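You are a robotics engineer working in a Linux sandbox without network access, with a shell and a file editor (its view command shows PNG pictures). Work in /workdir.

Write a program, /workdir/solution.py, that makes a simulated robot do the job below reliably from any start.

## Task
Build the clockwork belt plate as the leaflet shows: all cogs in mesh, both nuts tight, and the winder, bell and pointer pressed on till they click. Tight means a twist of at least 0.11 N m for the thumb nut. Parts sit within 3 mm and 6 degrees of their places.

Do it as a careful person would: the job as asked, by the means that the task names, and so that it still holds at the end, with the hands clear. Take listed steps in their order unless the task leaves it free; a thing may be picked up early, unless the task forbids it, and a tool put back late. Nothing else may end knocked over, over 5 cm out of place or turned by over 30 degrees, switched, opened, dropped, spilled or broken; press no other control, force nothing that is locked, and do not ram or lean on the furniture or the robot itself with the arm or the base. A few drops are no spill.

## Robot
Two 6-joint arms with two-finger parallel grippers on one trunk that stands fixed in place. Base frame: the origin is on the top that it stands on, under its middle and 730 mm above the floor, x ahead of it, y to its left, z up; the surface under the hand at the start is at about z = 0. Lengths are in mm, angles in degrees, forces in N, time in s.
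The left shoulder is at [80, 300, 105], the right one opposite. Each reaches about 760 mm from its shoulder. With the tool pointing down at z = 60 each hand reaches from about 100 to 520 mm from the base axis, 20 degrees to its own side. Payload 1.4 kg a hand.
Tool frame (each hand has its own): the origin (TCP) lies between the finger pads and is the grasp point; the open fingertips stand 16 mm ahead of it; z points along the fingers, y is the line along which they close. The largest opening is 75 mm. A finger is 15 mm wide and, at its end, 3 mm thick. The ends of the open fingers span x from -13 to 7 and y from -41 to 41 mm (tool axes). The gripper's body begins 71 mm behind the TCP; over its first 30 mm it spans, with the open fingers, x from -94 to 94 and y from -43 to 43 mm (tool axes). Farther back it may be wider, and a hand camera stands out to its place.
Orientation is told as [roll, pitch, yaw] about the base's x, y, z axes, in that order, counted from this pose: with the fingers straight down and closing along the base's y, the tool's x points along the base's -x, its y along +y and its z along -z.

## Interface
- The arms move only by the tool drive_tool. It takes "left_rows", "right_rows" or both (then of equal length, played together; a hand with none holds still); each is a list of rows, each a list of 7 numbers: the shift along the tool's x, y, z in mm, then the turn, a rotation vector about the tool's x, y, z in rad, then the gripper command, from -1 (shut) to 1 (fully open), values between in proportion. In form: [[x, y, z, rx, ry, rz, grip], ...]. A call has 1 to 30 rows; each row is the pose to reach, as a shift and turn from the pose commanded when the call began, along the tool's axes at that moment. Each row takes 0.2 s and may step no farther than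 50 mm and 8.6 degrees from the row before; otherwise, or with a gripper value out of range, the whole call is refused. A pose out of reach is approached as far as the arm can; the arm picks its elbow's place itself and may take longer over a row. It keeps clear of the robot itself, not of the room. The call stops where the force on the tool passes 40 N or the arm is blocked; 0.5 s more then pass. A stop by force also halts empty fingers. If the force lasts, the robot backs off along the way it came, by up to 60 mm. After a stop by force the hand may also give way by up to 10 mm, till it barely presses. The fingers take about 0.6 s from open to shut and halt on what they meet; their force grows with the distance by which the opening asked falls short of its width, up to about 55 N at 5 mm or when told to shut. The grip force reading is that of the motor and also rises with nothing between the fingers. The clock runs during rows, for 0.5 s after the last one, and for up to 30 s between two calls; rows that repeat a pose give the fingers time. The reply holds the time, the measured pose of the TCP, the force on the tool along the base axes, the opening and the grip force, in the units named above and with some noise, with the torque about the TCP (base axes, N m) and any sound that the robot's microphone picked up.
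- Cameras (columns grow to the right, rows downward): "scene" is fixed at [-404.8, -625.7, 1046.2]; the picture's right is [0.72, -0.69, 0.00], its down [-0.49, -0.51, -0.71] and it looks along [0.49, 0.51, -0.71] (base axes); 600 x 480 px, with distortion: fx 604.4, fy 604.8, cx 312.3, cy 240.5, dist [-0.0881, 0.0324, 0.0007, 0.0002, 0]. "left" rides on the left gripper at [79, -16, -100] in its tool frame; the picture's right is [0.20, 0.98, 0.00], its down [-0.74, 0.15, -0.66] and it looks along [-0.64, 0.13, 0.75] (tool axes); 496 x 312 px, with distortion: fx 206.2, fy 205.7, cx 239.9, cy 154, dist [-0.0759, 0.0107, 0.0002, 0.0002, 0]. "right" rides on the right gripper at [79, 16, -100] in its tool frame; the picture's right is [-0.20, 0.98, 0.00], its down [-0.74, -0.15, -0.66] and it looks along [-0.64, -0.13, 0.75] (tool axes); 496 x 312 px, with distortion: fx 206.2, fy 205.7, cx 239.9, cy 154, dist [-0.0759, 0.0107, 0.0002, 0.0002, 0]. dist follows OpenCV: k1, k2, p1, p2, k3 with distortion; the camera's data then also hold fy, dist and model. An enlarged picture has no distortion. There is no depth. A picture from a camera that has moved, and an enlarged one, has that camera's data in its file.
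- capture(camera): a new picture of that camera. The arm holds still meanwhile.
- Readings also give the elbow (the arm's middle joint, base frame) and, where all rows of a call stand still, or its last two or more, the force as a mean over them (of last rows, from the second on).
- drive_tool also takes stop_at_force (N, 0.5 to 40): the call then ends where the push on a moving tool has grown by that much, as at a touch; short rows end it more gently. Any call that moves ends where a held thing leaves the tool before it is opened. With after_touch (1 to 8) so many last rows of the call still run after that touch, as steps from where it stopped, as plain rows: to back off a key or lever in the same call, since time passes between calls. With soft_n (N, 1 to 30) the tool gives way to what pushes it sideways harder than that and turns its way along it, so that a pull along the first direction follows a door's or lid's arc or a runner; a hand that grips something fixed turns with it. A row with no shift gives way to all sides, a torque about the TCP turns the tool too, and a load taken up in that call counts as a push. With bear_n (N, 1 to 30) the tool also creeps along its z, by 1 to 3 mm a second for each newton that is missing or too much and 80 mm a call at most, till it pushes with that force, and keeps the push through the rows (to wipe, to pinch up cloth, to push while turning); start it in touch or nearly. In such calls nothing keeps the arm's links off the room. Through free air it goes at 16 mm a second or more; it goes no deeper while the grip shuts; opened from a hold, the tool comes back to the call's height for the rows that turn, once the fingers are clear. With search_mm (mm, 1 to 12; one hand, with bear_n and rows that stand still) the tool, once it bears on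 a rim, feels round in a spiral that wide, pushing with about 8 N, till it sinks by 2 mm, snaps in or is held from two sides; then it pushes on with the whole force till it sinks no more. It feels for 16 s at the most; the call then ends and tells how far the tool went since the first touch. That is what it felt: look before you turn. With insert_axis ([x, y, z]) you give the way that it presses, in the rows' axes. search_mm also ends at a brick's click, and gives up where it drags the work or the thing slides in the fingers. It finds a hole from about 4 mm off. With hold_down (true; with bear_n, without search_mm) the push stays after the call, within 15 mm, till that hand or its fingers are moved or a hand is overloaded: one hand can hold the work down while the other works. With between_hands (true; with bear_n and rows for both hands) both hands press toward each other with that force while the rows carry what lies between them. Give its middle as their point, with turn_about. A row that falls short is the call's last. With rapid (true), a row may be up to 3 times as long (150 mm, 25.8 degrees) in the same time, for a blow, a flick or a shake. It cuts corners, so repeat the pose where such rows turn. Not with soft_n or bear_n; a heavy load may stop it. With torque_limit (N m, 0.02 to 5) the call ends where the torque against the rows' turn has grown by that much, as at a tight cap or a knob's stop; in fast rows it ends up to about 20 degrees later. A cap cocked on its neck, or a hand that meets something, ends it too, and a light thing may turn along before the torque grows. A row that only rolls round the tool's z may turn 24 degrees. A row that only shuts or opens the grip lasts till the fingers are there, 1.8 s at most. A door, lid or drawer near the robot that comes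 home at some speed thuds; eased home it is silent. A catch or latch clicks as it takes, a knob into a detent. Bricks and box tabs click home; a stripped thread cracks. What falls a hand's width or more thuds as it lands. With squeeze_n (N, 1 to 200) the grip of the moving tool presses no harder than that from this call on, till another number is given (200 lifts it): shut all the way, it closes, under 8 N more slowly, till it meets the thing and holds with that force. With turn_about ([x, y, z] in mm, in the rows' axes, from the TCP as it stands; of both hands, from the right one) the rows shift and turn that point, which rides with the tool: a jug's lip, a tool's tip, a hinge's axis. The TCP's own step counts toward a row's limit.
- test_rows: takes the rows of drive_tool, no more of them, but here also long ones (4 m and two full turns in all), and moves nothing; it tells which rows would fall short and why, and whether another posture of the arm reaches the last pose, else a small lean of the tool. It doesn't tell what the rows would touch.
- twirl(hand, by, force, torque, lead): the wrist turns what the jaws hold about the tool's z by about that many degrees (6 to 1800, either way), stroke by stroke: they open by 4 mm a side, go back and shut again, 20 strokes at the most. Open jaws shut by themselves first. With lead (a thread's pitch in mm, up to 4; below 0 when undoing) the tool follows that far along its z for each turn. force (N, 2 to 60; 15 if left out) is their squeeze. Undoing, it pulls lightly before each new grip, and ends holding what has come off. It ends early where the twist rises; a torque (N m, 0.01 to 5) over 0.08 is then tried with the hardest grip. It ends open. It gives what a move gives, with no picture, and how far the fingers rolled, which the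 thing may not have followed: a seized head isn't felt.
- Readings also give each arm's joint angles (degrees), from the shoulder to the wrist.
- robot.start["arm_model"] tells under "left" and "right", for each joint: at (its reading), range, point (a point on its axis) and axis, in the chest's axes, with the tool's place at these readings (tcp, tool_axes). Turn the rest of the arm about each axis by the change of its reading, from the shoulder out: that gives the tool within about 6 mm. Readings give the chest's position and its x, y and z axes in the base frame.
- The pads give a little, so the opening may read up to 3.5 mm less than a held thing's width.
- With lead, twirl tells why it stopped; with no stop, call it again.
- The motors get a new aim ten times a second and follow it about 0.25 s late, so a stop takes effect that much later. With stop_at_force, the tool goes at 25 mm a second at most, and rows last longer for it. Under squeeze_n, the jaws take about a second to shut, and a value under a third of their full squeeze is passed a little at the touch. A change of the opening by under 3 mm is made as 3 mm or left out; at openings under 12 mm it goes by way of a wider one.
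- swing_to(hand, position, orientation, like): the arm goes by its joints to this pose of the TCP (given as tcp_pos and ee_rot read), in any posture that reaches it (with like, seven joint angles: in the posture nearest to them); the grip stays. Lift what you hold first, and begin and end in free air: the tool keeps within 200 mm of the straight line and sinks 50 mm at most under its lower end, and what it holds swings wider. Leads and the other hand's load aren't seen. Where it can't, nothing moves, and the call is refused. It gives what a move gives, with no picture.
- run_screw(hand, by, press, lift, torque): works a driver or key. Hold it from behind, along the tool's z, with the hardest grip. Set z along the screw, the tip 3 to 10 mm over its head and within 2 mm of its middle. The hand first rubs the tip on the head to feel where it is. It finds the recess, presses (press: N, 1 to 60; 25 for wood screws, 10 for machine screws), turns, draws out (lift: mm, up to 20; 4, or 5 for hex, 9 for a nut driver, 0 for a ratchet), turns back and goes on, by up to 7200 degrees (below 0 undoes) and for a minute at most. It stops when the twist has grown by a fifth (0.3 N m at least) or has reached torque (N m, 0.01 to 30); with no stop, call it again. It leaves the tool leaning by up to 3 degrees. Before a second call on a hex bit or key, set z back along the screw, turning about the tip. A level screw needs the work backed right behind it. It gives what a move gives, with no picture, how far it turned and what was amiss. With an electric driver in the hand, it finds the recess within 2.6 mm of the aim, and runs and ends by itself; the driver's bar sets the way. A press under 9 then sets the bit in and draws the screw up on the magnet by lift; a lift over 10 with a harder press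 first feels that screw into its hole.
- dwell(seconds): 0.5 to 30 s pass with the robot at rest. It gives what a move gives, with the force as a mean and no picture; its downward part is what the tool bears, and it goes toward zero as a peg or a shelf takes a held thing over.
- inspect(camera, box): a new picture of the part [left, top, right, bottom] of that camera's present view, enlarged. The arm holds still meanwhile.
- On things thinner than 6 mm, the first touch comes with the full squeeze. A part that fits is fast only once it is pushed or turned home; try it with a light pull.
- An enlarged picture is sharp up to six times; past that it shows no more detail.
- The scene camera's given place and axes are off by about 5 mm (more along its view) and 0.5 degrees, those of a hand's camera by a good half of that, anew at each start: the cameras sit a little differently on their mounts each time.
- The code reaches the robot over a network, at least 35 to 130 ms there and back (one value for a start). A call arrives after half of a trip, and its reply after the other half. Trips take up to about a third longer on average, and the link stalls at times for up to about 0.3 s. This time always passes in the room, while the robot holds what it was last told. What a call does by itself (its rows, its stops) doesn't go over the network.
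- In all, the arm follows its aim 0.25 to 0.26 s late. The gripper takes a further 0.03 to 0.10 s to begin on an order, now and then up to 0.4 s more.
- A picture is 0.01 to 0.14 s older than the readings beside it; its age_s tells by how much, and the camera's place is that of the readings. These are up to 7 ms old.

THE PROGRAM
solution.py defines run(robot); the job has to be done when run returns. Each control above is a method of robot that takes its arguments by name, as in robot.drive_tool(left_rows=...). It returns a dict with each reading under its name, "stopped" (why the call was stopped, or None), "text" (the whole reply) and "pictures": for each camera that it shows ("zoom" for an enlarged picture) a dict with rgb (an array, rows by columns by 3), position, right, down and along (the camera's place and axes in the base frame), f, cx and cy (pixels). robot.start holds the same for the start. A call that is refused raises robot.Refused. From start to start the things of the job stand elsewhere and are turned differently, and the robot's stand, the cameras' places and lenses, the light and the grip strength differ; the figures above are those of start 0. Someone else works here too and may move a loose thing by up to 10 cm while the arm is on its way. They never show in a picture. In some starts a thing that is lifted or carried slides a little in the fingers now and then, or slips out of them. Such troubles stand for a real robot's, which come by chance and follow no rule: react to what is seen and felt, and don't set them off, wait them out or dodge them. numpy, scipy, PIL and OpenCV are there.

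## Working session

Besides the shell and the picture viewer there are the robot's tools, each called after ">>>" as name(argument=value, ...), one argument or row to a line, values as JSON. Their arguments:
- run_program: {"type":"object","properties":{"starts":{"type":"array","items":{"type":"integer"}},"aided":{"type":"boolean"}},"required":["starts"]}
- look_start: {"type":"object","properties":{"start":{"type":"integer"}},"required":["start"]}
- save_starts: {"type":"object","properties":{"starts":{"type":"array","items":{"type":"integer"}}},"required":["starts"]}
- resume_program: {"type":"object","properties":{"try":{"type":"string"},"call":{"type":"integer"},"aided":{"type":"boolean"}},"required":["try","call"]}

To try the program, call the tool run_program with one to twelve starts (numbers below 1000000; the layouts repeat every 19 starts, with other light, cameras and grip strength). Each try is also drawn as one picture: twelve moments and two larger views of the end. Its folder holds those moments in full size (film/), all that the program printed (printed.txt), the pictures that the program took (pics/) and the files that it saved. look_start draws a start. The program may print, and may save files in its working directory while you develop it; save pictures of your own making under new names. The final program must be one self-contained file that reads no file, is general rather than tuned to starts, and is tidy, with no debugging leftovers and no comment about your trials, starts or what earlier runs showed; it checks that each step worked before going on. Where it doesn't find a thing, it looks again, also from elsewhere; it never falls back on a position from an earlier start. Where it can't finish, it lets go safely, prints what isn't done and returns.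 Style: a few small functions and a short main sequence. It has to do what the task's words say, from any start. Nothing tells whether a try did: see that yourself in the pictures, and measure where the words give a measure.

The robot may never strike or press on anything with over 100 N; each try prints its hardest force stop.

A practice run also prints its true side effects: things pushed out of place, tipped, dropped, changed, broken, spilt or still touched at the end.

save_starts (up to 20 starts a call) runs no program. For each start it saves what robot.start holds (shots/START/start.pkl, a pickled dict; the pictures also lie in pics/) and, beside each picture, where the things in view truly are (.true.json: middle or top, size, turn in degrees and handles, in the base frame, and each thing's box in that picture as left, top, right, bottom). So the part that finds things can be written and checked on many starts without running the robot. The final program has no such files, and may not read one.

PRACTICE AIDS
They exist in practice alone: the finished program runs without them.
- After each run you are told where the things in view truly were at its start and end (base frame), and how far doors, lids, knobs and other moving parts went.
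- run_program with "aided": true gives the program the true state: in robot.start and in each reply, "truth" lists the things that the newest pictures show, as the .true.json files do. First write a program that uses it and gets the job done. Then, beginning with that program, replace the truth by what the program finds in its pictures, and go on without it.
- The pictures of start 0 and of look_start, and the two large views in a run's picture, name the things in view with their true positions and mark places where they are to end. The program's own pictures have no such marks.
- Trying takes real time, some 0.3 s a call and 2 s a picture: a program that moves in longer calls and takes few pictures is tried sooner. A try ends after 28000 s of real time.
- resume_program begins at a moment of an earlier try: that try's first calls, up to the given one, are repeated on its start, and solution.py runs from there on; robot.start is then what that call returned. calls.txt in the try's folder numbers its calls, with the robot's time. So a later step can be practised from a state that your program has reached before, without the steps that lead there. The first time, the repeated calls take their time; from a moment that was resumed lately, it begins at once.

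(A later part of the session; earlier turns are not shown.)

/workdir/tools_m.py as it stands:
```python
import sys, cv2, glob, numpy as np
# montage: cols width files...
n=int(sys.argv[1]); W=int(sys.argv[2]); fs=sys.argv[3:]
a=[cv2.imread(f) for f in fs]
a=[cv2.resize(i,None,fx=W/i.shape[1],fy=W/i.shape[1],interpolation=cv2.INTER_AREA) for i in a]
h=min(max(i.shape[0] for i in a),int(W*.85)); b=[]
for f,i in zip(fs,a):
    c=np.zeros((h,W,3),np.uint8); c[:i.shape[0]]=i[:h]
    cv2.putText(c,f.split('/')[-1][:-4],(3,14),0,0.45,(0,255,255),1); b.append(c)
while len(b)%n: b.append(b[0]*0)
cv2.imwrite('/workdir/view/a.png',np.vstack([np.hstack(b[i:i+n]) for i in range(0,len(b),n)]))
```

View /workdir/view/a.png

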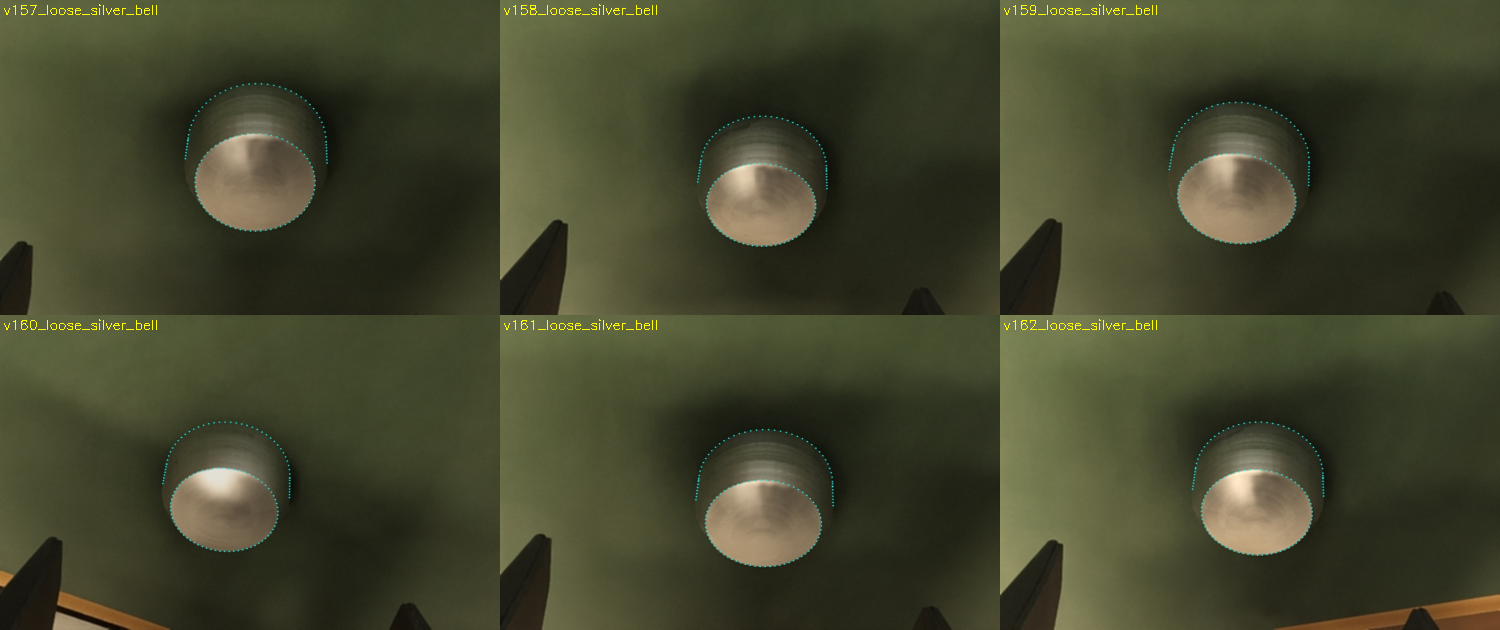

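```bash
cd /workdir; grep errors runs/032_start*/log.txt | sed 's/array//g' | cut -c1-260; cat dev/r.py; sed -n 1,45p runs/032_start110/calls.txt | tr '\n' ';'; ls runs/032_start110/pics | head -40 | tr '\n' ' '
```

```text
runs/032_start100/log.txt:    errors left [ 0.72 -0.28  0.44  0.85  3.21  1.1   5.53 -3.58 -0.24 -1.15  0.52 -6.35  0.02 -0.2  -0.2 ] [([ 0.1 , -0.01, -0.1 ]), ([-0.13,  0.06,  0.29]), ([ 0.13, -0.  , -0.14])]
runs/032_start100/log.txt:    errors right [ 0.04 -0.3   0.43 -1.94  1.63 -2.94 -9.56  6.61 -0.15 -2.28 -4.35  1.77 -0.13  0.08 -0.02] [([-0.98, -0.42,  1.57]), ([ 0.34,  0.26, -0.48]), ([ 0.12,  0.23, -0.14])]
runs/032_start101/log.txt:    errors left [-0.06  0.53  0.58  3.3  -0.73  0.04 15.68 -3.43 -0.24  0.4   1.1   0.7   0.01  0.    0.03] [([0.05, 0.01, 0.04]), ([ 0.06, -0.03,  0.01]), ([ 0.08, -0.04, -0.02])]
runs/032_start101/log.txt:    errors right [-0.41  0.09  0.29 -0.28  0.05 -0.89 -2.13 -2.25 -0.11  0.91 -2.57 -3.32  0.19  0.18  0.09] [([-0.03, -0.05,  0.06]), ([-0.06, -0.05,  0.11]), ([ 0.07,  0.09, -0.2 ])]
runs/032_start102/log.txt:    errors left [ 0.54 -0.05  0.11  0.3   1.51 -1.36  9.64 -4.3  -0.28  1.84 -1.98  3.02  0.02  0.07  0.03] [([-0.02,  0.01, -0.04]), ([-0.1 ,  0.01,  0.06]), ([-0.01,  0.01, -0.11])]
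runs/032_start102/log.txt:    errors right [-1.78  0.43  0.63  1.89 -1.78 -1.18  7.95  0.72  0.    2.33 -4.17 -1.12  0.06  0.06 -0.06] [([ 1.7 ,  0.98, -2.63]), ([-0.08, -0.18,  0.08]), ([-0.26, -0.2 ,  0.33])]
runs/032_start103/log.txt:    errors left [ 0.37  0.14 -0.28 -0.61  0.83 -2.1   1.28 -3.18 -0.09 -0.64 -2.02  0.93  0.   -0.14  0.02] [([ 0.09, -0.05, -0.1 ]), ([-0.02, -0.02,  0.08]), ([ 0.02, -0.03,  0.  ])]
runs/032_start103/log.txt:    errors right [-0.52  0.01 -0.27 -2.81 -1.15 -3.07 -9.19  2.   -0.24 -1.03 -1.99 -1.82  0.04 -0.08 -0.24] [([-0.05,  0.04,  0.07]), ([ 0.08,  0.06, -0.1 ]), ([-0.03,  0.04,  0.04])]
runs/032_start104/log.txt:    errors left [ 0.69 -0.37  1.18  3.11  1.48 -0.26 26.32 18.1  -0.3   0.46 -1.83 -3.5  -0.02  0.01 -0.01] [([-0.05, -0.01, -0.1 ]), ([-0.3 ,  0.07,  0.4 ]), ([ 0.02, -0.05, -0.21])]
runs/032_start104/log.txt:    errors right [-0.43  0.07  0.26 -0.59  0.64 -1.62  2.66 21.2   0.06  2.81 -1.01 -0.02  0.07  0.3   0.02] [([ 0.07,  0.11, -0.  ]), ([ 0.19,  0.02, -0.19]), ([-0.07, -0.04,  0.13])]
runs/032_start105/log.txt:    errors left [ 0.31  0.17  0.03  1.57  1.34  1.26  0.34 -8.29 -0.08 -0.04 -3.59  4.21 -0.09 -0.06 -0.01] [([ 0.05, -0.05, -0.12]), ([ 0.05, -0.09, -0.13]), ([-0.09,  0.05,  0.15])]
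runs/032_start105/log.txt:    errors right [ -0.31   0.51  -0.44  -1.78   0.36   3.02 -18.75  -5.54  -0.32  -1.09  -0.5    3.24  -0.39   0.11  -0.  ] [([-0.11, -0.01,  0.3 ]), ([ 0.07,  0.14, -0.12]), ([ 0.12,  0.14, -0.14])]
runs/032_start106/log.txt:    errors left [ 0.16  0.12 -0.32 -1.13 -1.26 -0.66 -8.98 -1.86  0.15  0.07 -1.56 -2.01  0.2   0.07  0.08] [([ 0.07,  0.01, -0.08]), ([-0.03,  0.03,  0.13]), ([ 0.05, -0.02, -0.06])]
runs/032_start106/log.txt:    errors right [-0.74  0.22  0.34  2.74 -0.05 -1.79  5.04  0.78  0.03 -2.47 -0.94 -0.73 -0.15  0.02  0.02] [([-0.19,  0.02,  0.31]), ([ 0.11, -0.01, -0.1 ]), ([ 0.07,  0.01, -0.14])]
runs/032_start107/log.txt:    errors left [-0.1  -0.09  0.32  0.5  -0.17 -3.21  7.26  1.68 -0.13 -2.22 -5.21  0.59 -0.13 -0.05  0.03] [([ 0.13,  0.01, -0.17]), ([-0.05,  0.04,  0.15]), ([ 0.08,  0.  , -0.04])]
runs/032_start107/log.txt:    errors right [-0.28  0.3   0.25  0.42  1.11  0.57  3.07  7.55  0.07 -1.03 -2.18 -0.52 -0.06  0.15  0.05] [([0.  , 0.07, 0.1 ]), ([ 0.17,  0.05, -0.22]), ([-0.02,  0.04,  0.11])]
runs/032_start108/log.txt:    errors left [ 0.69  0.63 -0.2   1.76 -0.89 -0.72 -5.48 -7.79  0.01 -0.22 -1.56 -2.23  0.    0.05  0.04] [([0.  , 0.  , 0.06]), ([ 0.08,  0.03, -0.05]), ([0.02, 0.02, 0.04])]
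runs/032_start108/log.txt:    errors right [ -0.58  -0.27   0.21  -0.56   0.12   0.95 -19.99  -8.12  -0.37  -0.93  -2.82   0.79   0.07  -0.05  -0.14] [([-0.04,  0.03, -0.08]), ([-0.09,  0.05,  0.04]), ([ 0.  ,  0.13, -0.06])]
runs/032_start109/log.txt:    errors left [  0.27  -0.15  -0.17  -2.97   1.34   1.48 -20.   -12.64   0.16   2.62  -0.46   5.33  -0.01  -0.    -0.01] [([-0.05, -0.04,  0.01]), ([ 0.04, -0.08, -0.18]), ([-0.08, -0.01,  0.06])]
runs/032_start109/log.txt:    errors right [ 0.19 -0.27  0.48  0.69  1.85  0.44 -5.62 -6.25 -0.13 -3.96 -2.3  -5.53 -0.06  0.05  0.07] [([ 0.02, -0.  ,  0.07]), ([ 0.07,  0.04, -0.04]), ([ 0.08,  0.04, -0.02])]
runs/032_start110/log.txt:    errors left [ 0.29  1.95 -1.21 -0.13 -0.04  1.73 -4.6   3.54  0.09 -1.52  3.98  0.61 -0.04  0.07  0.02] [([-0.07, -0.05,  1.61]), ([-2.38,  2.41,  0.23]), ([ 1.67, -0.39, -6.07])]
runs/032_start110/log.txt:    errors right [-0.22 -0.43  0.98  0.77  0.74  0.92 -0.34  1.76 -0.03 -1.   -1.71  4.64 -0.1   0.19  0.03] [([ 0.06,  0.07, -0.04]), ([-0.02,  0.07,  0.02]), ([ 0.08,  0.11, -0.07])]
runs/032_start111/log.txt:    errors left [-0.21  0.09  0.02 -0.5   0.49  2.21  1.8  -2.87 -0.03  0.39 -2.26  1.81  0.11  0.03 -0.09] [([ 0.07,  0.02, -0.18]), ([-0.09,  0.07,  0.11]), ([ 0.04,  0.01, -0.08])]
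runs/032_start111/log.txt:    errors right [-0.08 -0.09  0.41 -0.11  1.62 -2.81  3.47  4.32  0.1  -0.41 -4.89  0.16  0.01 -0.06 -0.18] [([ 0.05,  0.03, -0.02]), ([0.12, 0.03, 0.01]), ([ 0.06,  0.03, -0.01])]
def run(robot):
    bench,first=load_state(robot,'/workdir/runs/STATE')
    for i,part in list(enumerate(bench.parts))[first:LAST]:
        save_state(bench,i); install(bench,part)
    save_state(bench,LAST)
    for arm in bench.arms: arm.park()
1 0.8 s swing_to;2 1.6 s swing_to;3 8.3 s drive_tool;4 14.9 s drive_tool;5 15.1 s inspect;6 15.2 s inspect;7 15.4 s inspect;8 15.5 s inspect;9 18.5 s inspect;10 18.7 s inspect;11 18.8 s inspect;12 19.0 s inspect;13 19.6 s inspect;14 19.7 s inspect;15 19.9 s inspect;16 20.0 s inspect;17 20.2 s inspect;18 20.3 s inspect;19 20.4 s inspect;20 20.6 s inspect;21 20.8 s inspect;22 20.9 s inspect;23 21.1 s inspect;24 21.2 s inspect;25 21.3 s inspect;26 21.5 s inspect;27 21.6 s inspect;28 58.5 s drive_tool;29 62.9 s drive_tool;30 63.3 s inspect;31 63.4 s inspect;32 64.0 s inspect;33 66.7 s drive_tool;34 67.0 s inspect;35 67.1 s inspect;36 67.7 s inspect;37 71.6 s drive_tool;38 72.0 s inspect;39 72.2 s inspect;40 72.7 s inspect;41 75.8 s drive_tool;42 76.2 s inspect;43 76.3 s inspect;44 78.8 s drive_tool;45 79.2 s inspect;000_left.json 000_left.png 000_right.json 000_right.png 000_scene.json 000_scene.png 007_zoom.json 007_zoom.png 008_zoom.json 008_zoom.png 009_zoom.json 009_zoom.png 010_zoom.json 010_zoom.png 011_zoom.json 011_zoom.png 012_zoom.json 012_zoom.png 013_zoom.json 013_zoom.png 014_zoom.json 014_zoom.png 015_zoom.json 015_zoom.png 016_zoom.json 016_zoom.png 017_zoom.json 017_zoom.png 018_zoom.json 018_zoom.png 020_zoom.json 020_zoom.png 021_zoom.json 021_zoom.png 022_zoom.json 022_zoom.png 023_zoom.json 023_zoom.png 024_zoom.json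 024_zoom.png 
```

```bash
cd /workdir; cat src/b_view.py src/c_shape.py
```

```text
# ---------------------------------------------------------------- pictures

class View:
    """A picture without distortion, with its camera's pose, focal length and centre."""

    def __init__(self, rgb, pose, focal, centre):
        self.rgb, self.pose, self.focal, self.centre = rgb, pose, focal, centre
        self.smooth = cv2.GaussianBlur(np.sqrt(rgb.astype(np.float32) + 8), (0, 0), 0.8)
        self.covered = (rgb.max(axis=2) == 0).astype(np.uint8)
        self.screens = []  # each tells which points, given in the camera's frame, it hides

    @property
    def eye(self):
        return self.pose[:3, 3]

    def pixels(self, points):
        local = apply(inv(self.pose), points)
        return local[..., :2] / np.maximum(local[..., 2:], 1) * self.focal + self.centre

    def shows(self, pixels):
        return sample(1 - self.covered, pixels.reshape(-1, 1, 2)).ravel() > 0

    def grain(self, point):
        """The width of a pixel at that point."""
        return apply(inv(self.pose), point)[2] / self.focal

    def edges(self, pixels, normals, reach):
        """For each pixel: how far along its normal the best edge lies, and how strong it is."""
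        steps = np.arange(-reach - 1, reach + 1.01, 0.5)
        lines = pixels[:, None] + steps[:, None] * normals[:, None]
        along = (normals[:, ::-1] * [1, -1])[:, None]
        colour = sum(sample(self.smooth, lines + k * along) for k in (-1, 0, 1)) / 3
        slope, steps = norm(colour[:, 2:] - colour[:, :-2], axis=2), steps[2:-2]
        before, here, after = slope[:, :-2], slope[:, 1:-1], slope[:, 2:]
        peaks = here * (here >= after) * (here > before)
        best = np.arange(len(pixels)), (peaks * np.exp(-(steps / reach) ** 2)).argmax(axis=1)
        vertex = (before - after)[best] / ((before + after - 2 * here)[best] - 1e-9)
        return steps[best[1]] + np.clip(vertex / 4, -0.5, 0.5), peaks[best]


def sample(image, pixels):
    return cv2.remap(image, pixels.astype(np.float32), None, cv2.INTER_LINEAR)


def camera_pose(picture):
    T = shift(*picture["position"])
    T[:3, :3] = Rotation.from_matrix(np.column_stack([picture[k] for k in ("right", "down", "along")])).as_matrix()
    return T


def photograph(robot, camera, pose, points, zoom):
    """One view of all the points, put together from enlarged pictures."""
    lens = robot.start["pictures"][camera]
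    size = np.array(lens["rgb"].shape[1::-1])
    local = apply(inv(pose), points)
    rays = local[:, :2] / np.maximum(local[:, 2:], 1)
    r2 = (rays ** 2).sum(axis=1, keepdims=True)
    spots = rays * (1 + lens["dist"][0] * r2 + lens["dist"][1] * r2 ** 2) * lens["f"] + [lens["cx"], lens["cy"]]
    hull = cv2.convexHull(np.clip(spots, 0, size).astype(np.float32))
    low, span = hull.min(axis=(0, 1)), np.ptp(hull, axis=(0, 1))
    count = np.maximum(np.ceil(span * zoom / size - 0.25), 1).astype(int)
    tile = size * np.clip(((span / count + 4) / size).max(), 1 / 6, 1)
    tiles = []
    for index in np.ndindex(*count):
        corner = np.clip(low + (np.array(index) + 0.5) * span / count - tile / 2, 0, size - tile)
        frame = (corner + tile * [[0, 0], [1, 0], [1, 1], [0, 1]]).astype(np.float32)
        if not tiles or cv2.intersectConvexConvex(hull, frame)[0] > 0:
            box = [int(round(v)) for v in (*corner, *(corner + tile))]
            tiles.append(robot.inspect(camera=camera, box=box)["pictures"]["zoom"])
    return View(*stitch(tiles, pose))


def stitch(tiles, pose):
    focal = max(t["f"] for t in tiles)
    spans = np.array([[(np.array(corner) - [t["cx"], t["cy"]]) * focal / t["f"]
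                       for corner in ((0, 0), t["rgb"].shape[1::-1])] for t in tiles])
    centre = -spans[:, 0].min(axis=0)
    width, height = np.round(spans[:, 1].max(axis=0) + centre).astype(int)
    rgb = np.zeros((height, width, 3), np.uint8)
    for t, span in zip(tiles, spans):
        warp = np.column_stack([np.eye(2) * focal / t["f"], span[0] + centre])
        cv2.warpAffine(np.maximum(t["rgb"], 1), warp, (width, height), rgb, borderMode=cv2.BORDER_TRANSPARENT)
    return rgb, pose, focal, centre
# ---------------------------------------------------------------- shapes

class Shape:
    """A thing's sharp edges and its round bodies, which have outlines and hide what is behind them."""

    def __init__(self, edges=(), bodies=()):
        self.edges = np.vstack([np.zeros((0, 6)), *edges])  # rows of point and direction
        self.bodies = list(bodies)  # (frame at the foot, lower radius, upper radius, height, smooth)

    def __add__(self, other):
        return Shape([self.edges, other.edges], self.bodies + other.bodies)

    def placed(self, T):
        return Shape([move_edges(T, self.edges)], [(T @ frame, *rest) for frame, *rest in self.bodies])

    def seen_from(self, eye):
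        edges = [self.edges]
        for frame, r0, r1, height, smooth in self.bodies:
            x, y, z = apply(inv(frame), eye)
            sine = (r0 + (r1 - r0) * z / height) / (math.hypot(x, y) + 1e-9)
            if smooth and height > 2 and abs(sine) < 1:
                for a in math.atan2(y, x) + np.array([1, -1]) * math.acos(sine):
                    ends = [(r * math.cos(a), r * math.sin(a), h) for r, h in ((r0, 0), (r1, height))]
                    edges.append(move_edges(frame, path(ends)))
        edges = np.vstack(edges)
        return edges[~self.hides(edges[:, :3], eye)]

    def hides(self, points, eye):
        hidden = np.zeros(len(points), bool)
        for frame, r0, r1, height, _ in self.bodies:
            start = apply(inv(frame), points)
            ray = apply(inv(frame), eye) - start
            ends = np.sort(([0.05, height - 0.05] - start[:, 2:]) / ray[:, 2:], axis=1).clip(0, 1)
            nearest = -(start * ray)[:, :2].sum(axis=1) / (ray[:, :2] ** 2).sum(axis=1)
            inside = start + nearest.clip(*ends.T)[:, None] * ray
            radius = r0 + (r1 - r0) * inside[:, 2] / height
            hidden |= (ends[:, 1] > ends[:, 0]) & (norm(inside[:, :2], axis=1) < radius - 0.05)
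        return hidden


def move_edges(T, edges):
    return np.hstack([apply(T, edges[:, :3]), edges[:, 3:] @ T[:3, :3].T])


def path(corners, spacing=1.2):
    edges = []
    for a, b in itertools.pairwise(np.array(corners, float)):
        count = max(1, round(norm(b - a) / spacing))
        edges += [np.r_[a + (b - a) * (k + 0.5) / count, unit(b - a)] for k in range(count)]
    return np.array(edges)


def circle(radius, z):
    a = np.linspace(0, 2 * np.pi, 12 + 4 * int(radius), endpoint=False)
    return np.column_stack([radius * np.cos(a), radius * np.sin(a), z + 0 * a, -np.sin(a), np.cos(a), 0 * a])


def body(r0, z0, r1, z1, smooth=True):
    return shift(z=z0), r0, r1, z1 - z0, smooth


def sleeve(radius, bottom, top, bore=None):
    rims = [circle(radius, bottom), circle(radius, top)] + ([circle(bore, top)] if bore else [])
    return Shape(rims, [body(radius, bottom, radius, top)])


def match_poses(view, plane, reach, shape, poses, grain=0.6):
    """Slides the shape along a plane's x and y, within reach; gives the best (score, pose) for each pose."""
    grain = max(grain, view.grain(plane[:3, 3]))
    eye, drawings = apply(inv(plane), view.eye), []
    for pose in poses:
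        edges = move_edges(inv(plane) @ pose, shape.seen_from(apply(inv(pose), view.eye)))
        start, end = ((eye + (points - eye) * eye[2] / (eye[2] - points[:, 2:]))[:, :2] / grain
                      for points in (edges[:, :3], edges[:, :3] + 0.01 * edges[:, 3:]))
        drawings.append((start.round().astype(int), (unit(end - start) @ [1, 1j]) ** 2))
    steps = int(reach / grain)
    half = min(400, steps + max(abs(spots).max() for spots, _ in drawings) + 3)
    size = cv2.getOptimalDFTSize(2 * half)
    field = fft.fft2(edge_directions(view, plane @ shift(-half * grain, -half * grain), grain, size))
    results = []
    for pose, (spots, directions) in zip(poses, drawings):
        template = np.zeros((size, size), np.complex64)
        np.add.at(template, tuple(spots.T[::-1] % size), directions / len(spots))
        scores = fft.ifft2(field * fft.fft2(template).conj()).real
        scores = scores[half - steps:half + steps + 1, half - steps:half + steps + 1]
        cell = np.array(np.unravel_index(scores.argmax(), scores.shape))[::-1]
        results.append((scores.max(), shift(*plane[:3, :2] @ (cell - steps) * grain) @ pose))
    return results


def facing(view, point):
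    """The plane through a point that is square to the line of sight."""
    up = unit(view.eye - point)
    side = unit(np.cross(view.pose[:3, 1], up))
    plane = shift(*point)
    plane[:3, :3] = np.column_stack([side, np.cross(up, side), up])
    return plane


def edge_directions(view, plane, grain, size):
    """The view, laid flat on a plane, as complex numbers that hold twice the angle of its edges."""
    cells = np.dstack([*np.mgrid[:2 * size, :2 * size][::-1] - 0.5, np.zeros((2 * size, 2 * size))])
    pixels = view.pixels(apply(plane, cells * grain / 2))
    image = cv2.resize(sample(view.smooth, pixels), (size, size), interpolation=cv2.INTER_AREA)
    shown = cv2.erode(sample(1 - view.covered, pixels[::2, ::2]), np.ones((5, 5)))
    slope = (cv2.Sobel(image, -1, 0, 1) - 1j * cv2.Sobel(image, -1, 1, 0)) / 8
    field = shown * (slope ** 2).sum(axis=2) / ((abs(slope) ** 2).sum(axis=2) + 0.25 ** 2)
    return cv2.GaussianBlur(np.dstack([field.real, field.imag]), (0, 0), 1.0) @ np.array([1, 1j], np.complex64)


def projected(view, shape, pose):
    """The edge points of a shape that the view shows, their pixels and the edges' normals there."""
    edges = move_edges(pose, shape.seen_from(apply(inv(pose), view.eye)))
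    pixels = view.pixels(edges[:, :3])
    normals = unit(view.pixels(edges[:, :3] + 0.01 * edges[:, 3:]) - pixels)[:, ::-1] * [1, -1]
    shown = view.shows(pixels + 3 * normals) & view.shows(pixels - 3 * normals)
    for hides in view.screens:
        shown &= ~hides(apply(inv(view.pose), edges[:, :3]))
    return edges[shown, :3], pixels[shown], normals[shown]


def agreement(view, shape, pose):
    """For each edge point that is shown: 1 if the view has such an edge there, about 0 if not."""
    _, pixels, normals = projected(view, shape, pose)
    if len(pixels) < 12:
        return np.zeros(1)
    steps = np.stack([normals, normals[:, ::-1] * [1, -1]], axis=1)
    slopes = sample(view.smooth, pixels[:, None] + steps) - sample(view.smooth, pixels[:, None] - steps)
    across, along = (slopes ** 2).sum(axis=2).T
    return (across - along) / (across + along + 0.5 ** 2)


def refine(view, shape, guess, doubt, reaches=(1.6, 1.0, 0.6, 0.5)):
    """Fits a pose to the view's edges; doubt is that of the guess, in shift and turn along the world's axes."""
    change, pose = np.zeros(6), guess
    for reach in reaches:
        points, pixels, normals = projected(view, shape, pose)
        if len(points) < 12:
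            break
        grain = view.grain(points.mean(axis=0))
        window = max(1.5, reach / grain)
        offsets, strengths = view.edges(pixels, normals, round(window))
        across = np.column_stack([((view.pixels(points + 0.01 * axis) - pixels) * normals).sum(axis=1) / 0.01
                                  for axis in (X, Y, Z)])
        slopes = np.hstack([across, np.radians(np.cross(points - pose[:3, 3], across))])
        wanted, prior = offsets + slopes @ change, np.diag(1 / np.square(doubt))
        trust = np.minimum(strengths / 0.5, 1) ** 2 * (grain / (0.06 + grain / 5)) ** 2 * min(1, 30 / len(points))
        for _ in range(4):
            weights = trust / (1 + ((wanted - slopes @ change) / (0.5 * window)) ** 2) ** 2
            change = np.linalg.solve(slopes.T * weights @ slopes + prior, slopes.T * weights @ wanted)
        pose = at(turn(change[3:], 1) @ guess, guess[:3, 3] + change[:3])
    return pose
```

```bash
cd /workdir; ls runs/032_start110/pics/*zoom.png | sed -n 20,34p | tr '\n' ' '; python3 tools_m.py 3 500 $(ls runs/032_start110/pics/*zoom.png | sed -n 22,33p)
```

```text
runs/032_start110/pics/027_zoom.png runs/032_start110/pics/028_zoom.png runs/032_start110/pics/029_zoom.png runs/032_start110/pics/030_zoom.png runs/032_start110/pics/034_zoom.png runs/032_start110/pics/035_zoom.png runs/032_start110/pics/036_zoom.png runs/032_start110/pics/039_zoom.png runs/032_start110/pics/040_zoom.png runs/032_start110/pics/041_zoom.png runs/032_start110/pics/044_zoom.png runs/032_start110/pics/045_zoom.png runs/032_start110/pics/046_zoom.png runs/032_start110/pics/048_zoom.png runs/032_start110/pics/049_zoom.png 
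```

View /workdir/view/a.png

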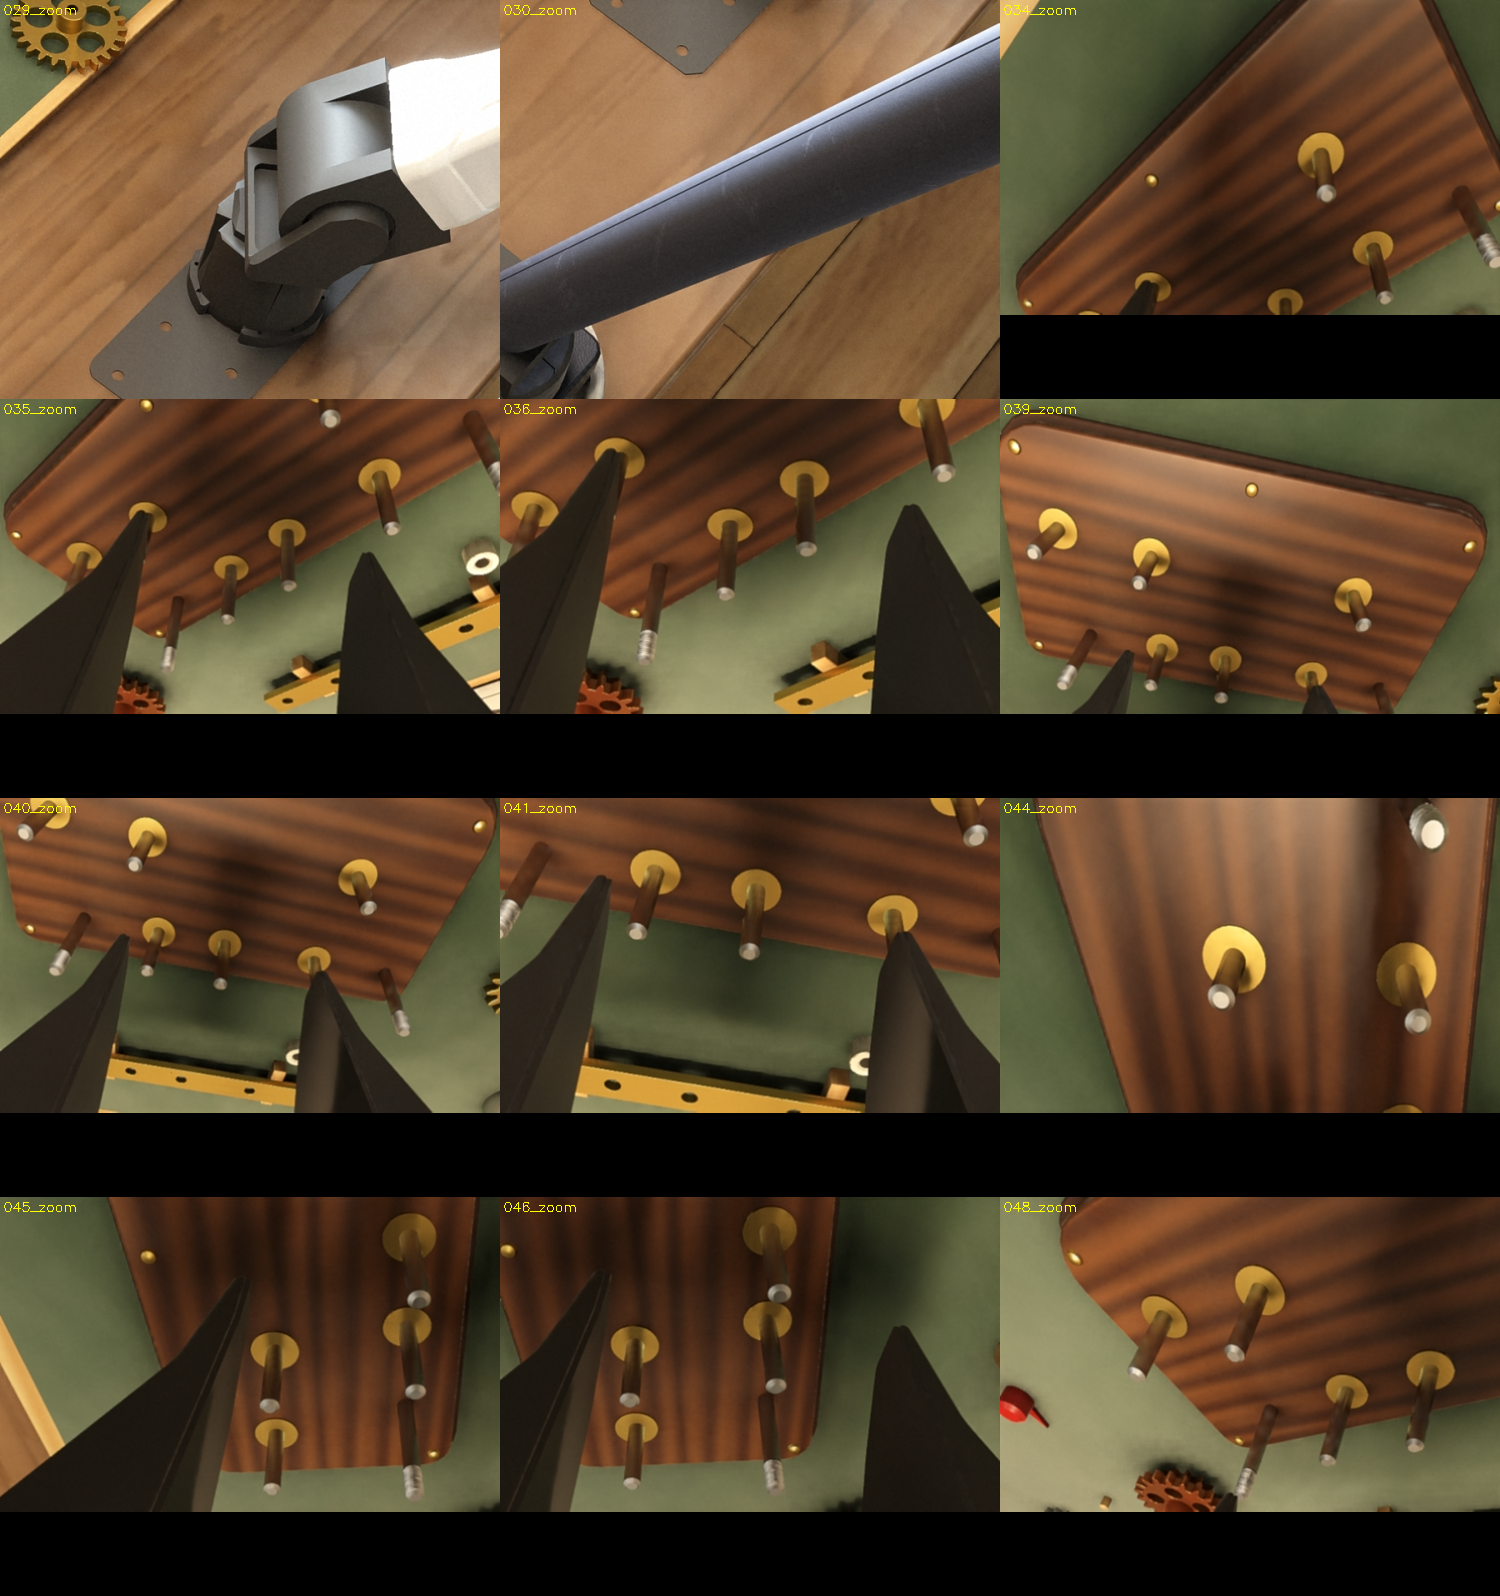

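```bash
cd /workdir; cat runs/032_start110/pics/036_zoom.json | tr -d ' \n'; echo; cat runs/032_start110/pics/035_zoom.json | tr -d ' \n'; echo; cat dev/lib.py | head -40; cat src/f_find.py
```

```text
{"position":[232.7,44.6,197.5],"right":[0.674,0.7382,-0.0287],"down":[0.4918,-0.4193,0.7631],"along":[0.5513,-0.5284,-0.6456],"f":664.8,"cx":249.4,"cy":190.5,"age_s":0.028}
{"position":[232.7,44.6,197.5],"right":[0.674,0.7382,-0.0288],"down":[0.4918,-0.4192,0.7631],"along":[0.5513,-0.5285,-0.6456],"f":500.3,"cx":245.1,"cy":216.6,"age_s":0.026}
import glob,pickle,sys,time,json
def load(letters):
    g={}
    for p in letters:
        for f in glob.glob(f'/workdir/src/{p}_*.py'): exec(compile(open(f).read(),f,'exec'),g)
    return g
globals().update({k:v for k,v in load('abcdefghijk').items() if not k.startswith('__')})
np.set_printoptions(precision=2,suppress=True,linewidth=200)
def picview(p,pose=None): return View(np.maximum(p['rgb'],1),camera_pose(p) if pose is None else pose,p['f'],np.array([p['cx'],p['cy']]))
def overlay(v,items,size=400,margin=15,box=None):
    U=[projected(v,s,T)[1] for s,T in items]; A=np.vstack(U+[v.pixels(T[:3,3])[None] for s,T in items])
    c=(A.min(0)+A.max(0))/2; h=np.ptp(A,axis=0).max()/2+margin; k=size/2/h
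    M=np.array([[k,0,size/2-k*c[0]],[0,k,size/2-k*c[1]]])
    im=cv2.warpAffine(v.rgb[:,:,::-1].copy(),M,(size,size),flags=cv2.INTER_CUBIC)
    for u,col in zip(U,itertools.cycle([(255,255,0),(255,0,255),(0,255,0)])):
        for p in u@M[:,:2].T+M[:,2]: cv2.circle(im,tuple(int(x) for x in np.round(p*16)),14,col,-1,cv2.LINE_AA,4)
    return im
def sheet(ims,cols,name='/workdir/view/a.png'):
    ims=list(ims)
    while len(ims)%cols: ims.append(0*ims[0])
    cv2.imwrite(name,np.vstack([np.hstack(ims[i:i+cols]) for i in range(0,len(ims),cols)]))
def label(im,t):
    cv2.putText(im,t,(3,14),0,.45,(0,0,0),3); cv2.putText(im,t,(3,14),0,.45,(255,255,255),1); return im
def bundle(views,poses,make,par,free,doubt,reaches=(1.2,.8,.5,.4,.4,.4),sig=1.):
    par=dict(par); g0=list(poses); poses=list(poses); ch=np.zeros((len(poses),6))
    for reach in reaches:
        Js,rs,Ws,wins=[],[],[],[]
        sh=make(**par)
        alts=[make(**{**par,f:par[f]+1e-3}) for f in free]
        for i,(v,T) in enumerate(zip(views,poses)):
            P,u,n=projected(v,sh,T); gr=v.grain(T[:3,3]); win=max(1.5,reach/gr)
            o,s=v.edges(u,n,round(win)); J=np.zeros((len(P),len(free)+6*len(poses)))
            for k,a in enumerate(alts):
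                u2=projected(v,a,T)[1]; j=norm(u[:,None]-u2[None],axis=2).argmin(1); d=((u2[j]-u)*n).sum(1)/1e-3
                J[:,k]=np.where(abs(d)<30/gr,d,0)
            ac=np.column_stack([((v.pixels(P+.01*a)-u)*n).sum(1)/.01 for a in(X,Y,Z)])
            S=np.hstack([ac,np.radians(np.cross(P-T[:3,3],ac))]); J[:,len(free)+6*i:][:,:6]=S
            Js.append(J); rs.append(o+S@ch[i]); Ws.append(np.minimum(s/.5,1)**2*4); wins.append(0*o+win)
        J=np.vstack(Js); r,W,win=map(np.concatenate,(rs,Ws,wins)); x=np.r_[np.zeros(len(free)),ch.ravel()]
        pr=np.diag(1/np.square(np.r_[[sig]*len(free),np.tile(doubt,len(poses))]))
# ---------------------------------------------------------------- finding things

SURE = 0.5  # the share of its edges that a thing has to show
PLATE_REACHES = 2.5, 2, 1.5, 1, 0.7, 0.6
ON_ITS_SIDE = shift(-14, 0, 8.4) @ turn(Y, 102)  # how the winder lies


def ground(bench, points, margin=0.0):
    """The height of the table, the board, the plate or the leaflet under each point."""
    local = apply(inv(bench.board), points)[..., :2]
    height = np.where((abs(local - BOARD_MIDDLE) < BOARD_HALF + margin).all(axis=-1), BOARD_TOP, 0)
    height = np.where((abs(apply(inv(bench.plate), points)[..., :2]) < [56, 105]).all(axis=-1), PLATE_TOP, height)
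    return np.maximum(height, np.where(abs(local[..., 1]) < 215, (local[..., 0] - 226) / 0.79, 0))


def grid(low, high, pitch):
    """The middles of cells no wider than pitch that fill a rectangle."""
    counts = np.ceil((np.array(high) - low) / pitch).astype(int)
    return [np.r_[low + (np.array(cell) + 0.5) * (np.array(high) - low) / counts, 0] for cell in np.ndindex(*counts)]


def corners(low, high):
    return np.array(list(itertools.product(*zip(low, high))), float)


def best_matches(matches, count):
    return [pose for _, pose in sorted(matches, key=lambda match: -match[0])[:count]]


def clearest(view, shape, poses):
    """The pose for which the view bears out the shape's edges best, and the share of them that it shows."""
    fits = [(pose, agreement(view, shape, pose)) for pose in poses] or [(None, np.zeros(1))]
    pose, edges = max(fits, key=lambda fit: fit[1].sum() / math.sqrt(len(fit[1])))
    return pose, edges.mean()


def find_plate(view, shape, guesses, reach, yaws, doubt):
    """The plate's pose near one of the guesses, and the share of its edges that is seen."""
    matches = []
    for guess in guesses:
        plane = guess @ shift(z=30) if reach > 15 else facing(view, apply(guess, 30 * Z))
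        matches += match_poses(view, plane, reach, shape, [guess @ turn(Z, yaw) for yaw in yaws], 0.7)
    if reach > 15:
        return find_plate(view, shape, best_matches(matches, 2), 8, np.arange(-2, 2.1, 0.5), doubt)
    return clearest(view, shape, [refine(view, shape, best_matches(matches, 1)[0], doubt, PLATE_REACHES)])


def regain_plate(view, shape, guess):
    """The same for a hand's camera whose own pose is far off."""
    guesses = [along_sight(view.eye, guess, rise) for rise in (-11, 0, 11)]
    searches = [(guess, guess @ shift(z=30))] + [(pose, facing(view, apply(pose, 30 * Z))) for pose in guesses]
    poses = []
    for pose, plane in searches:
        poses += best_matches(match_poses(view, plane, 45, shape, [pose @ turn(Z, yaw) for yaw in range(-8, 9, 2)], 1), 2)
    doubt = [10, 10, 10, 4, 4, 4]
    return clearest(view, shape, [refine(view, shape, pose, doubt, (4, 4, 3, 3) + PLATE_REACHES) for pose in poses])


def resting_poses(part, bench, spot, reach):
    """The ways a part may rest near a spot: flat, across the board's edge, or as it fell."""
    offset = apply(inv(bench.board), spot)[:2] - BOARD_MIDDLE
    rests = [shift(z=BAR_STAND if part.kind == "bar" else min(BOARD_TOP, ground(bench, spot)))]
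    for axis in 0, 1:
        if part.kind != "bar" and abs(abs(offset[axis]) - BOARD_HALF[axis]) < reach + 10:
            hinge = np.cross(Z, bench.board[:3, axis]) * np.sign(offset[axis])
            rests += [shift(z=5) @ turn(hinge, angle) for angle in ((-28, 28) if part.kind == "winder" else (12, 21))]
    yaws = np.arange(0, part.period or 1, part.yaw_step)
    if part.kind == "bar":
        yaws = heading(bench.board) + np.arange(-6, 7, part.yaw_step)
    posture = ON_ITS_SIDE if part.kind == "winder" else np.eye(4)
    poses = [rest @ turn(Z, yaw) @ posture for rest in rests for yaw in yaws]
    poses += [rests[0] @ pose for pose in part.fallen_poses] if part.strayed else []
    return [shift(*spot[:2]) @ pose for pose in poses]


def has_colour(view, part, pose):
    """Tells the three small round parts apart, which have the same outline from above."""
    if part.kind not in ("collar", "pillar", "pointer"):
        return True
    axis = np.linspace(0.1, 1, 6) * part.height
    points = np.vstack([circle(5.2, z)[:, :3] for z in axis])
    red, green, blue = np.median(sample(view.rgb, view.pixels(apply(pose, points))[None])[0], axis=0) + 5
    if red > 1.7 * green and red > 1.7 * blue and red > 60:
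        return part.kind == "pointer"
    return green > 50 if part.kind == "collar" else green < 100 and part.kind == "pillar"


def best_fit(view, part, poses, doubt):
    """Refines the poses and gives the one that shows most of the part's edges, with that share."""
    if part.name == "gold double cog":  # its two wheels line up only twice in a turn
        poses = [refine(view, part.shape, pose, doubt) for pose in poses]
        poses = [clearest(view, part.shape, [pose @ turn(Z, k * part.period) for k in range(8)])[0] for pose in poses]
    return clearest(view, part.shape, [refine(view, part.shape, pose, doubt) for pose in poses])


def afloat(bench, part, pose):
    """How far a part at this pose is over what it should rest on; the board's edge is only roughly known."""
    if part.kind == "bar" and pose[2, 3] > BAR_STAND - 5:
        return pose[2, 3] - BAR_STAND
    points = apply(pose, part.hull)
    return np.clip(0, *((points[:, 2] - ground(bench, points, margin)).min() for margin in (5, -5)))


def can_rest(bench, part, pose):
    """A part is clear of the robot's feet; if aslant, it lies across the board's edge, or fell short of the leaflet."""
    spot = centre(part, pose)
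    x, y, _ = apply(inv(bench.board), spot)
    if min(norm((spot - foot)[:2]) for foot in (0, *map(arm_base, SIDE))) < 85:
        return False
    posture = ON_ITS_SIDE if part.kind == "winder" else np.eye(4)
    if tilt(pose @ inv(posture)) < 8:
        return True
    return x < 195 or abs(y) > 230 if part.strayed else apply(pose, part.hull)[:, 2].min() < 4.5


def in_sight(view, part, pose):
    """Whether the view shows enough of a part's edges to tell it by."""
    edges = part.shape.seen_from(apply(inv(pose), view.eye))
    return len(projected(view, part.shape, pose)[0]) > 0.45 * len(edges)


def find_part(view, part, bench, spots, reach, doubt):
    """The pose of a loose part within reach of one of the spots, and the share of its edges that is seen."""
    matches = []
    for spot in spots:
        poses = resting_poses(part, bench, spot, reach)
        middle = np.r_[spot[:2], poses[0][2, 3] + min(part.height / 2, 8)]
        if view.shows(view.pixels(middle + corners([-reach, -reach, 0], [reach, reach, 0]) * 0.7)).any():
            found = match_poses(view, shift(*middle), reach, part.shape, poses)
            matches += sorted(found, key=lambda match: -match[0])[:1 if reach > 15 else 3 + 9 * part.strayed]
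    poses = best_matches(matches, 8 + 8 * part.strayed)
    if reach > 15:
        return find_part(view, part, bench, [centre(part, pose) for pose in poses], 12, doubt)
    poses = [along_sight(view.eye, pose, -afloat(bench, part, pose)) for pose in poses
             if ground(bench, pose[:3, 3]) <= PLATE_TOP]
    poses = [pose for pose in poses
             if can_rest(bench, part, pose) and in_sight(view, part, pose) and has_colour(view, part, pose)]
    return best_fit(view, part, poses, np.maximum(doubt, [0, 0, 0, 8, 8, 0]) if part.strayed else doubt)


def centre(part, pose):
    return apply(pose, Z * part.height / 2)


def cover(view, pose, points):
    """Takes a thing that is known out of the search."""
    outline = cv2.convexHull(view.pixels(apply(pose, points[:, :3])).astype(np.int32))
    cv2.fillConvexPoly(view.covered, outline, 1)
    cv2.polylines(view.covered, [outline], True, 1, 3)


def find_near(view, part, guesses, reach, doubt, turning):
    """The pose of a part that is close to one of the guesses, and the share of its edges that is seen."""
    yaws, matches = np.arange(-2, 3) * part.yaw_step if turning else [0], []
    for guess in guesses:
        plane = facing(view, apply(guess, part.height / 2 * Z))
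        matches += match_poses(view, plane, reach, part.shape, [guess @ turn(Z, yaw) for yaw in yaws], 0.4)
    return best_fit(view, part, best_matches(matches, 3), doubt)


def onto_pin(eye, part, pose, home):
    """Slides a pose along the line of sight to its pin; gives its height over its home and how far it misses."""
    middle = apply(pose, part.height / 2 * Z)
    ways = np.column_stack([np.r_[Z, 0], np.r_[unit(eye - middle), 0.25]])
    gap = np.r_[middle - apply(home, part.height / 2 * Z), 0]
    runs = np.linalg.lstsq(ways, gap, rcond=None)[0]
    return runs[0], norm(ways @ runs - gap)
```

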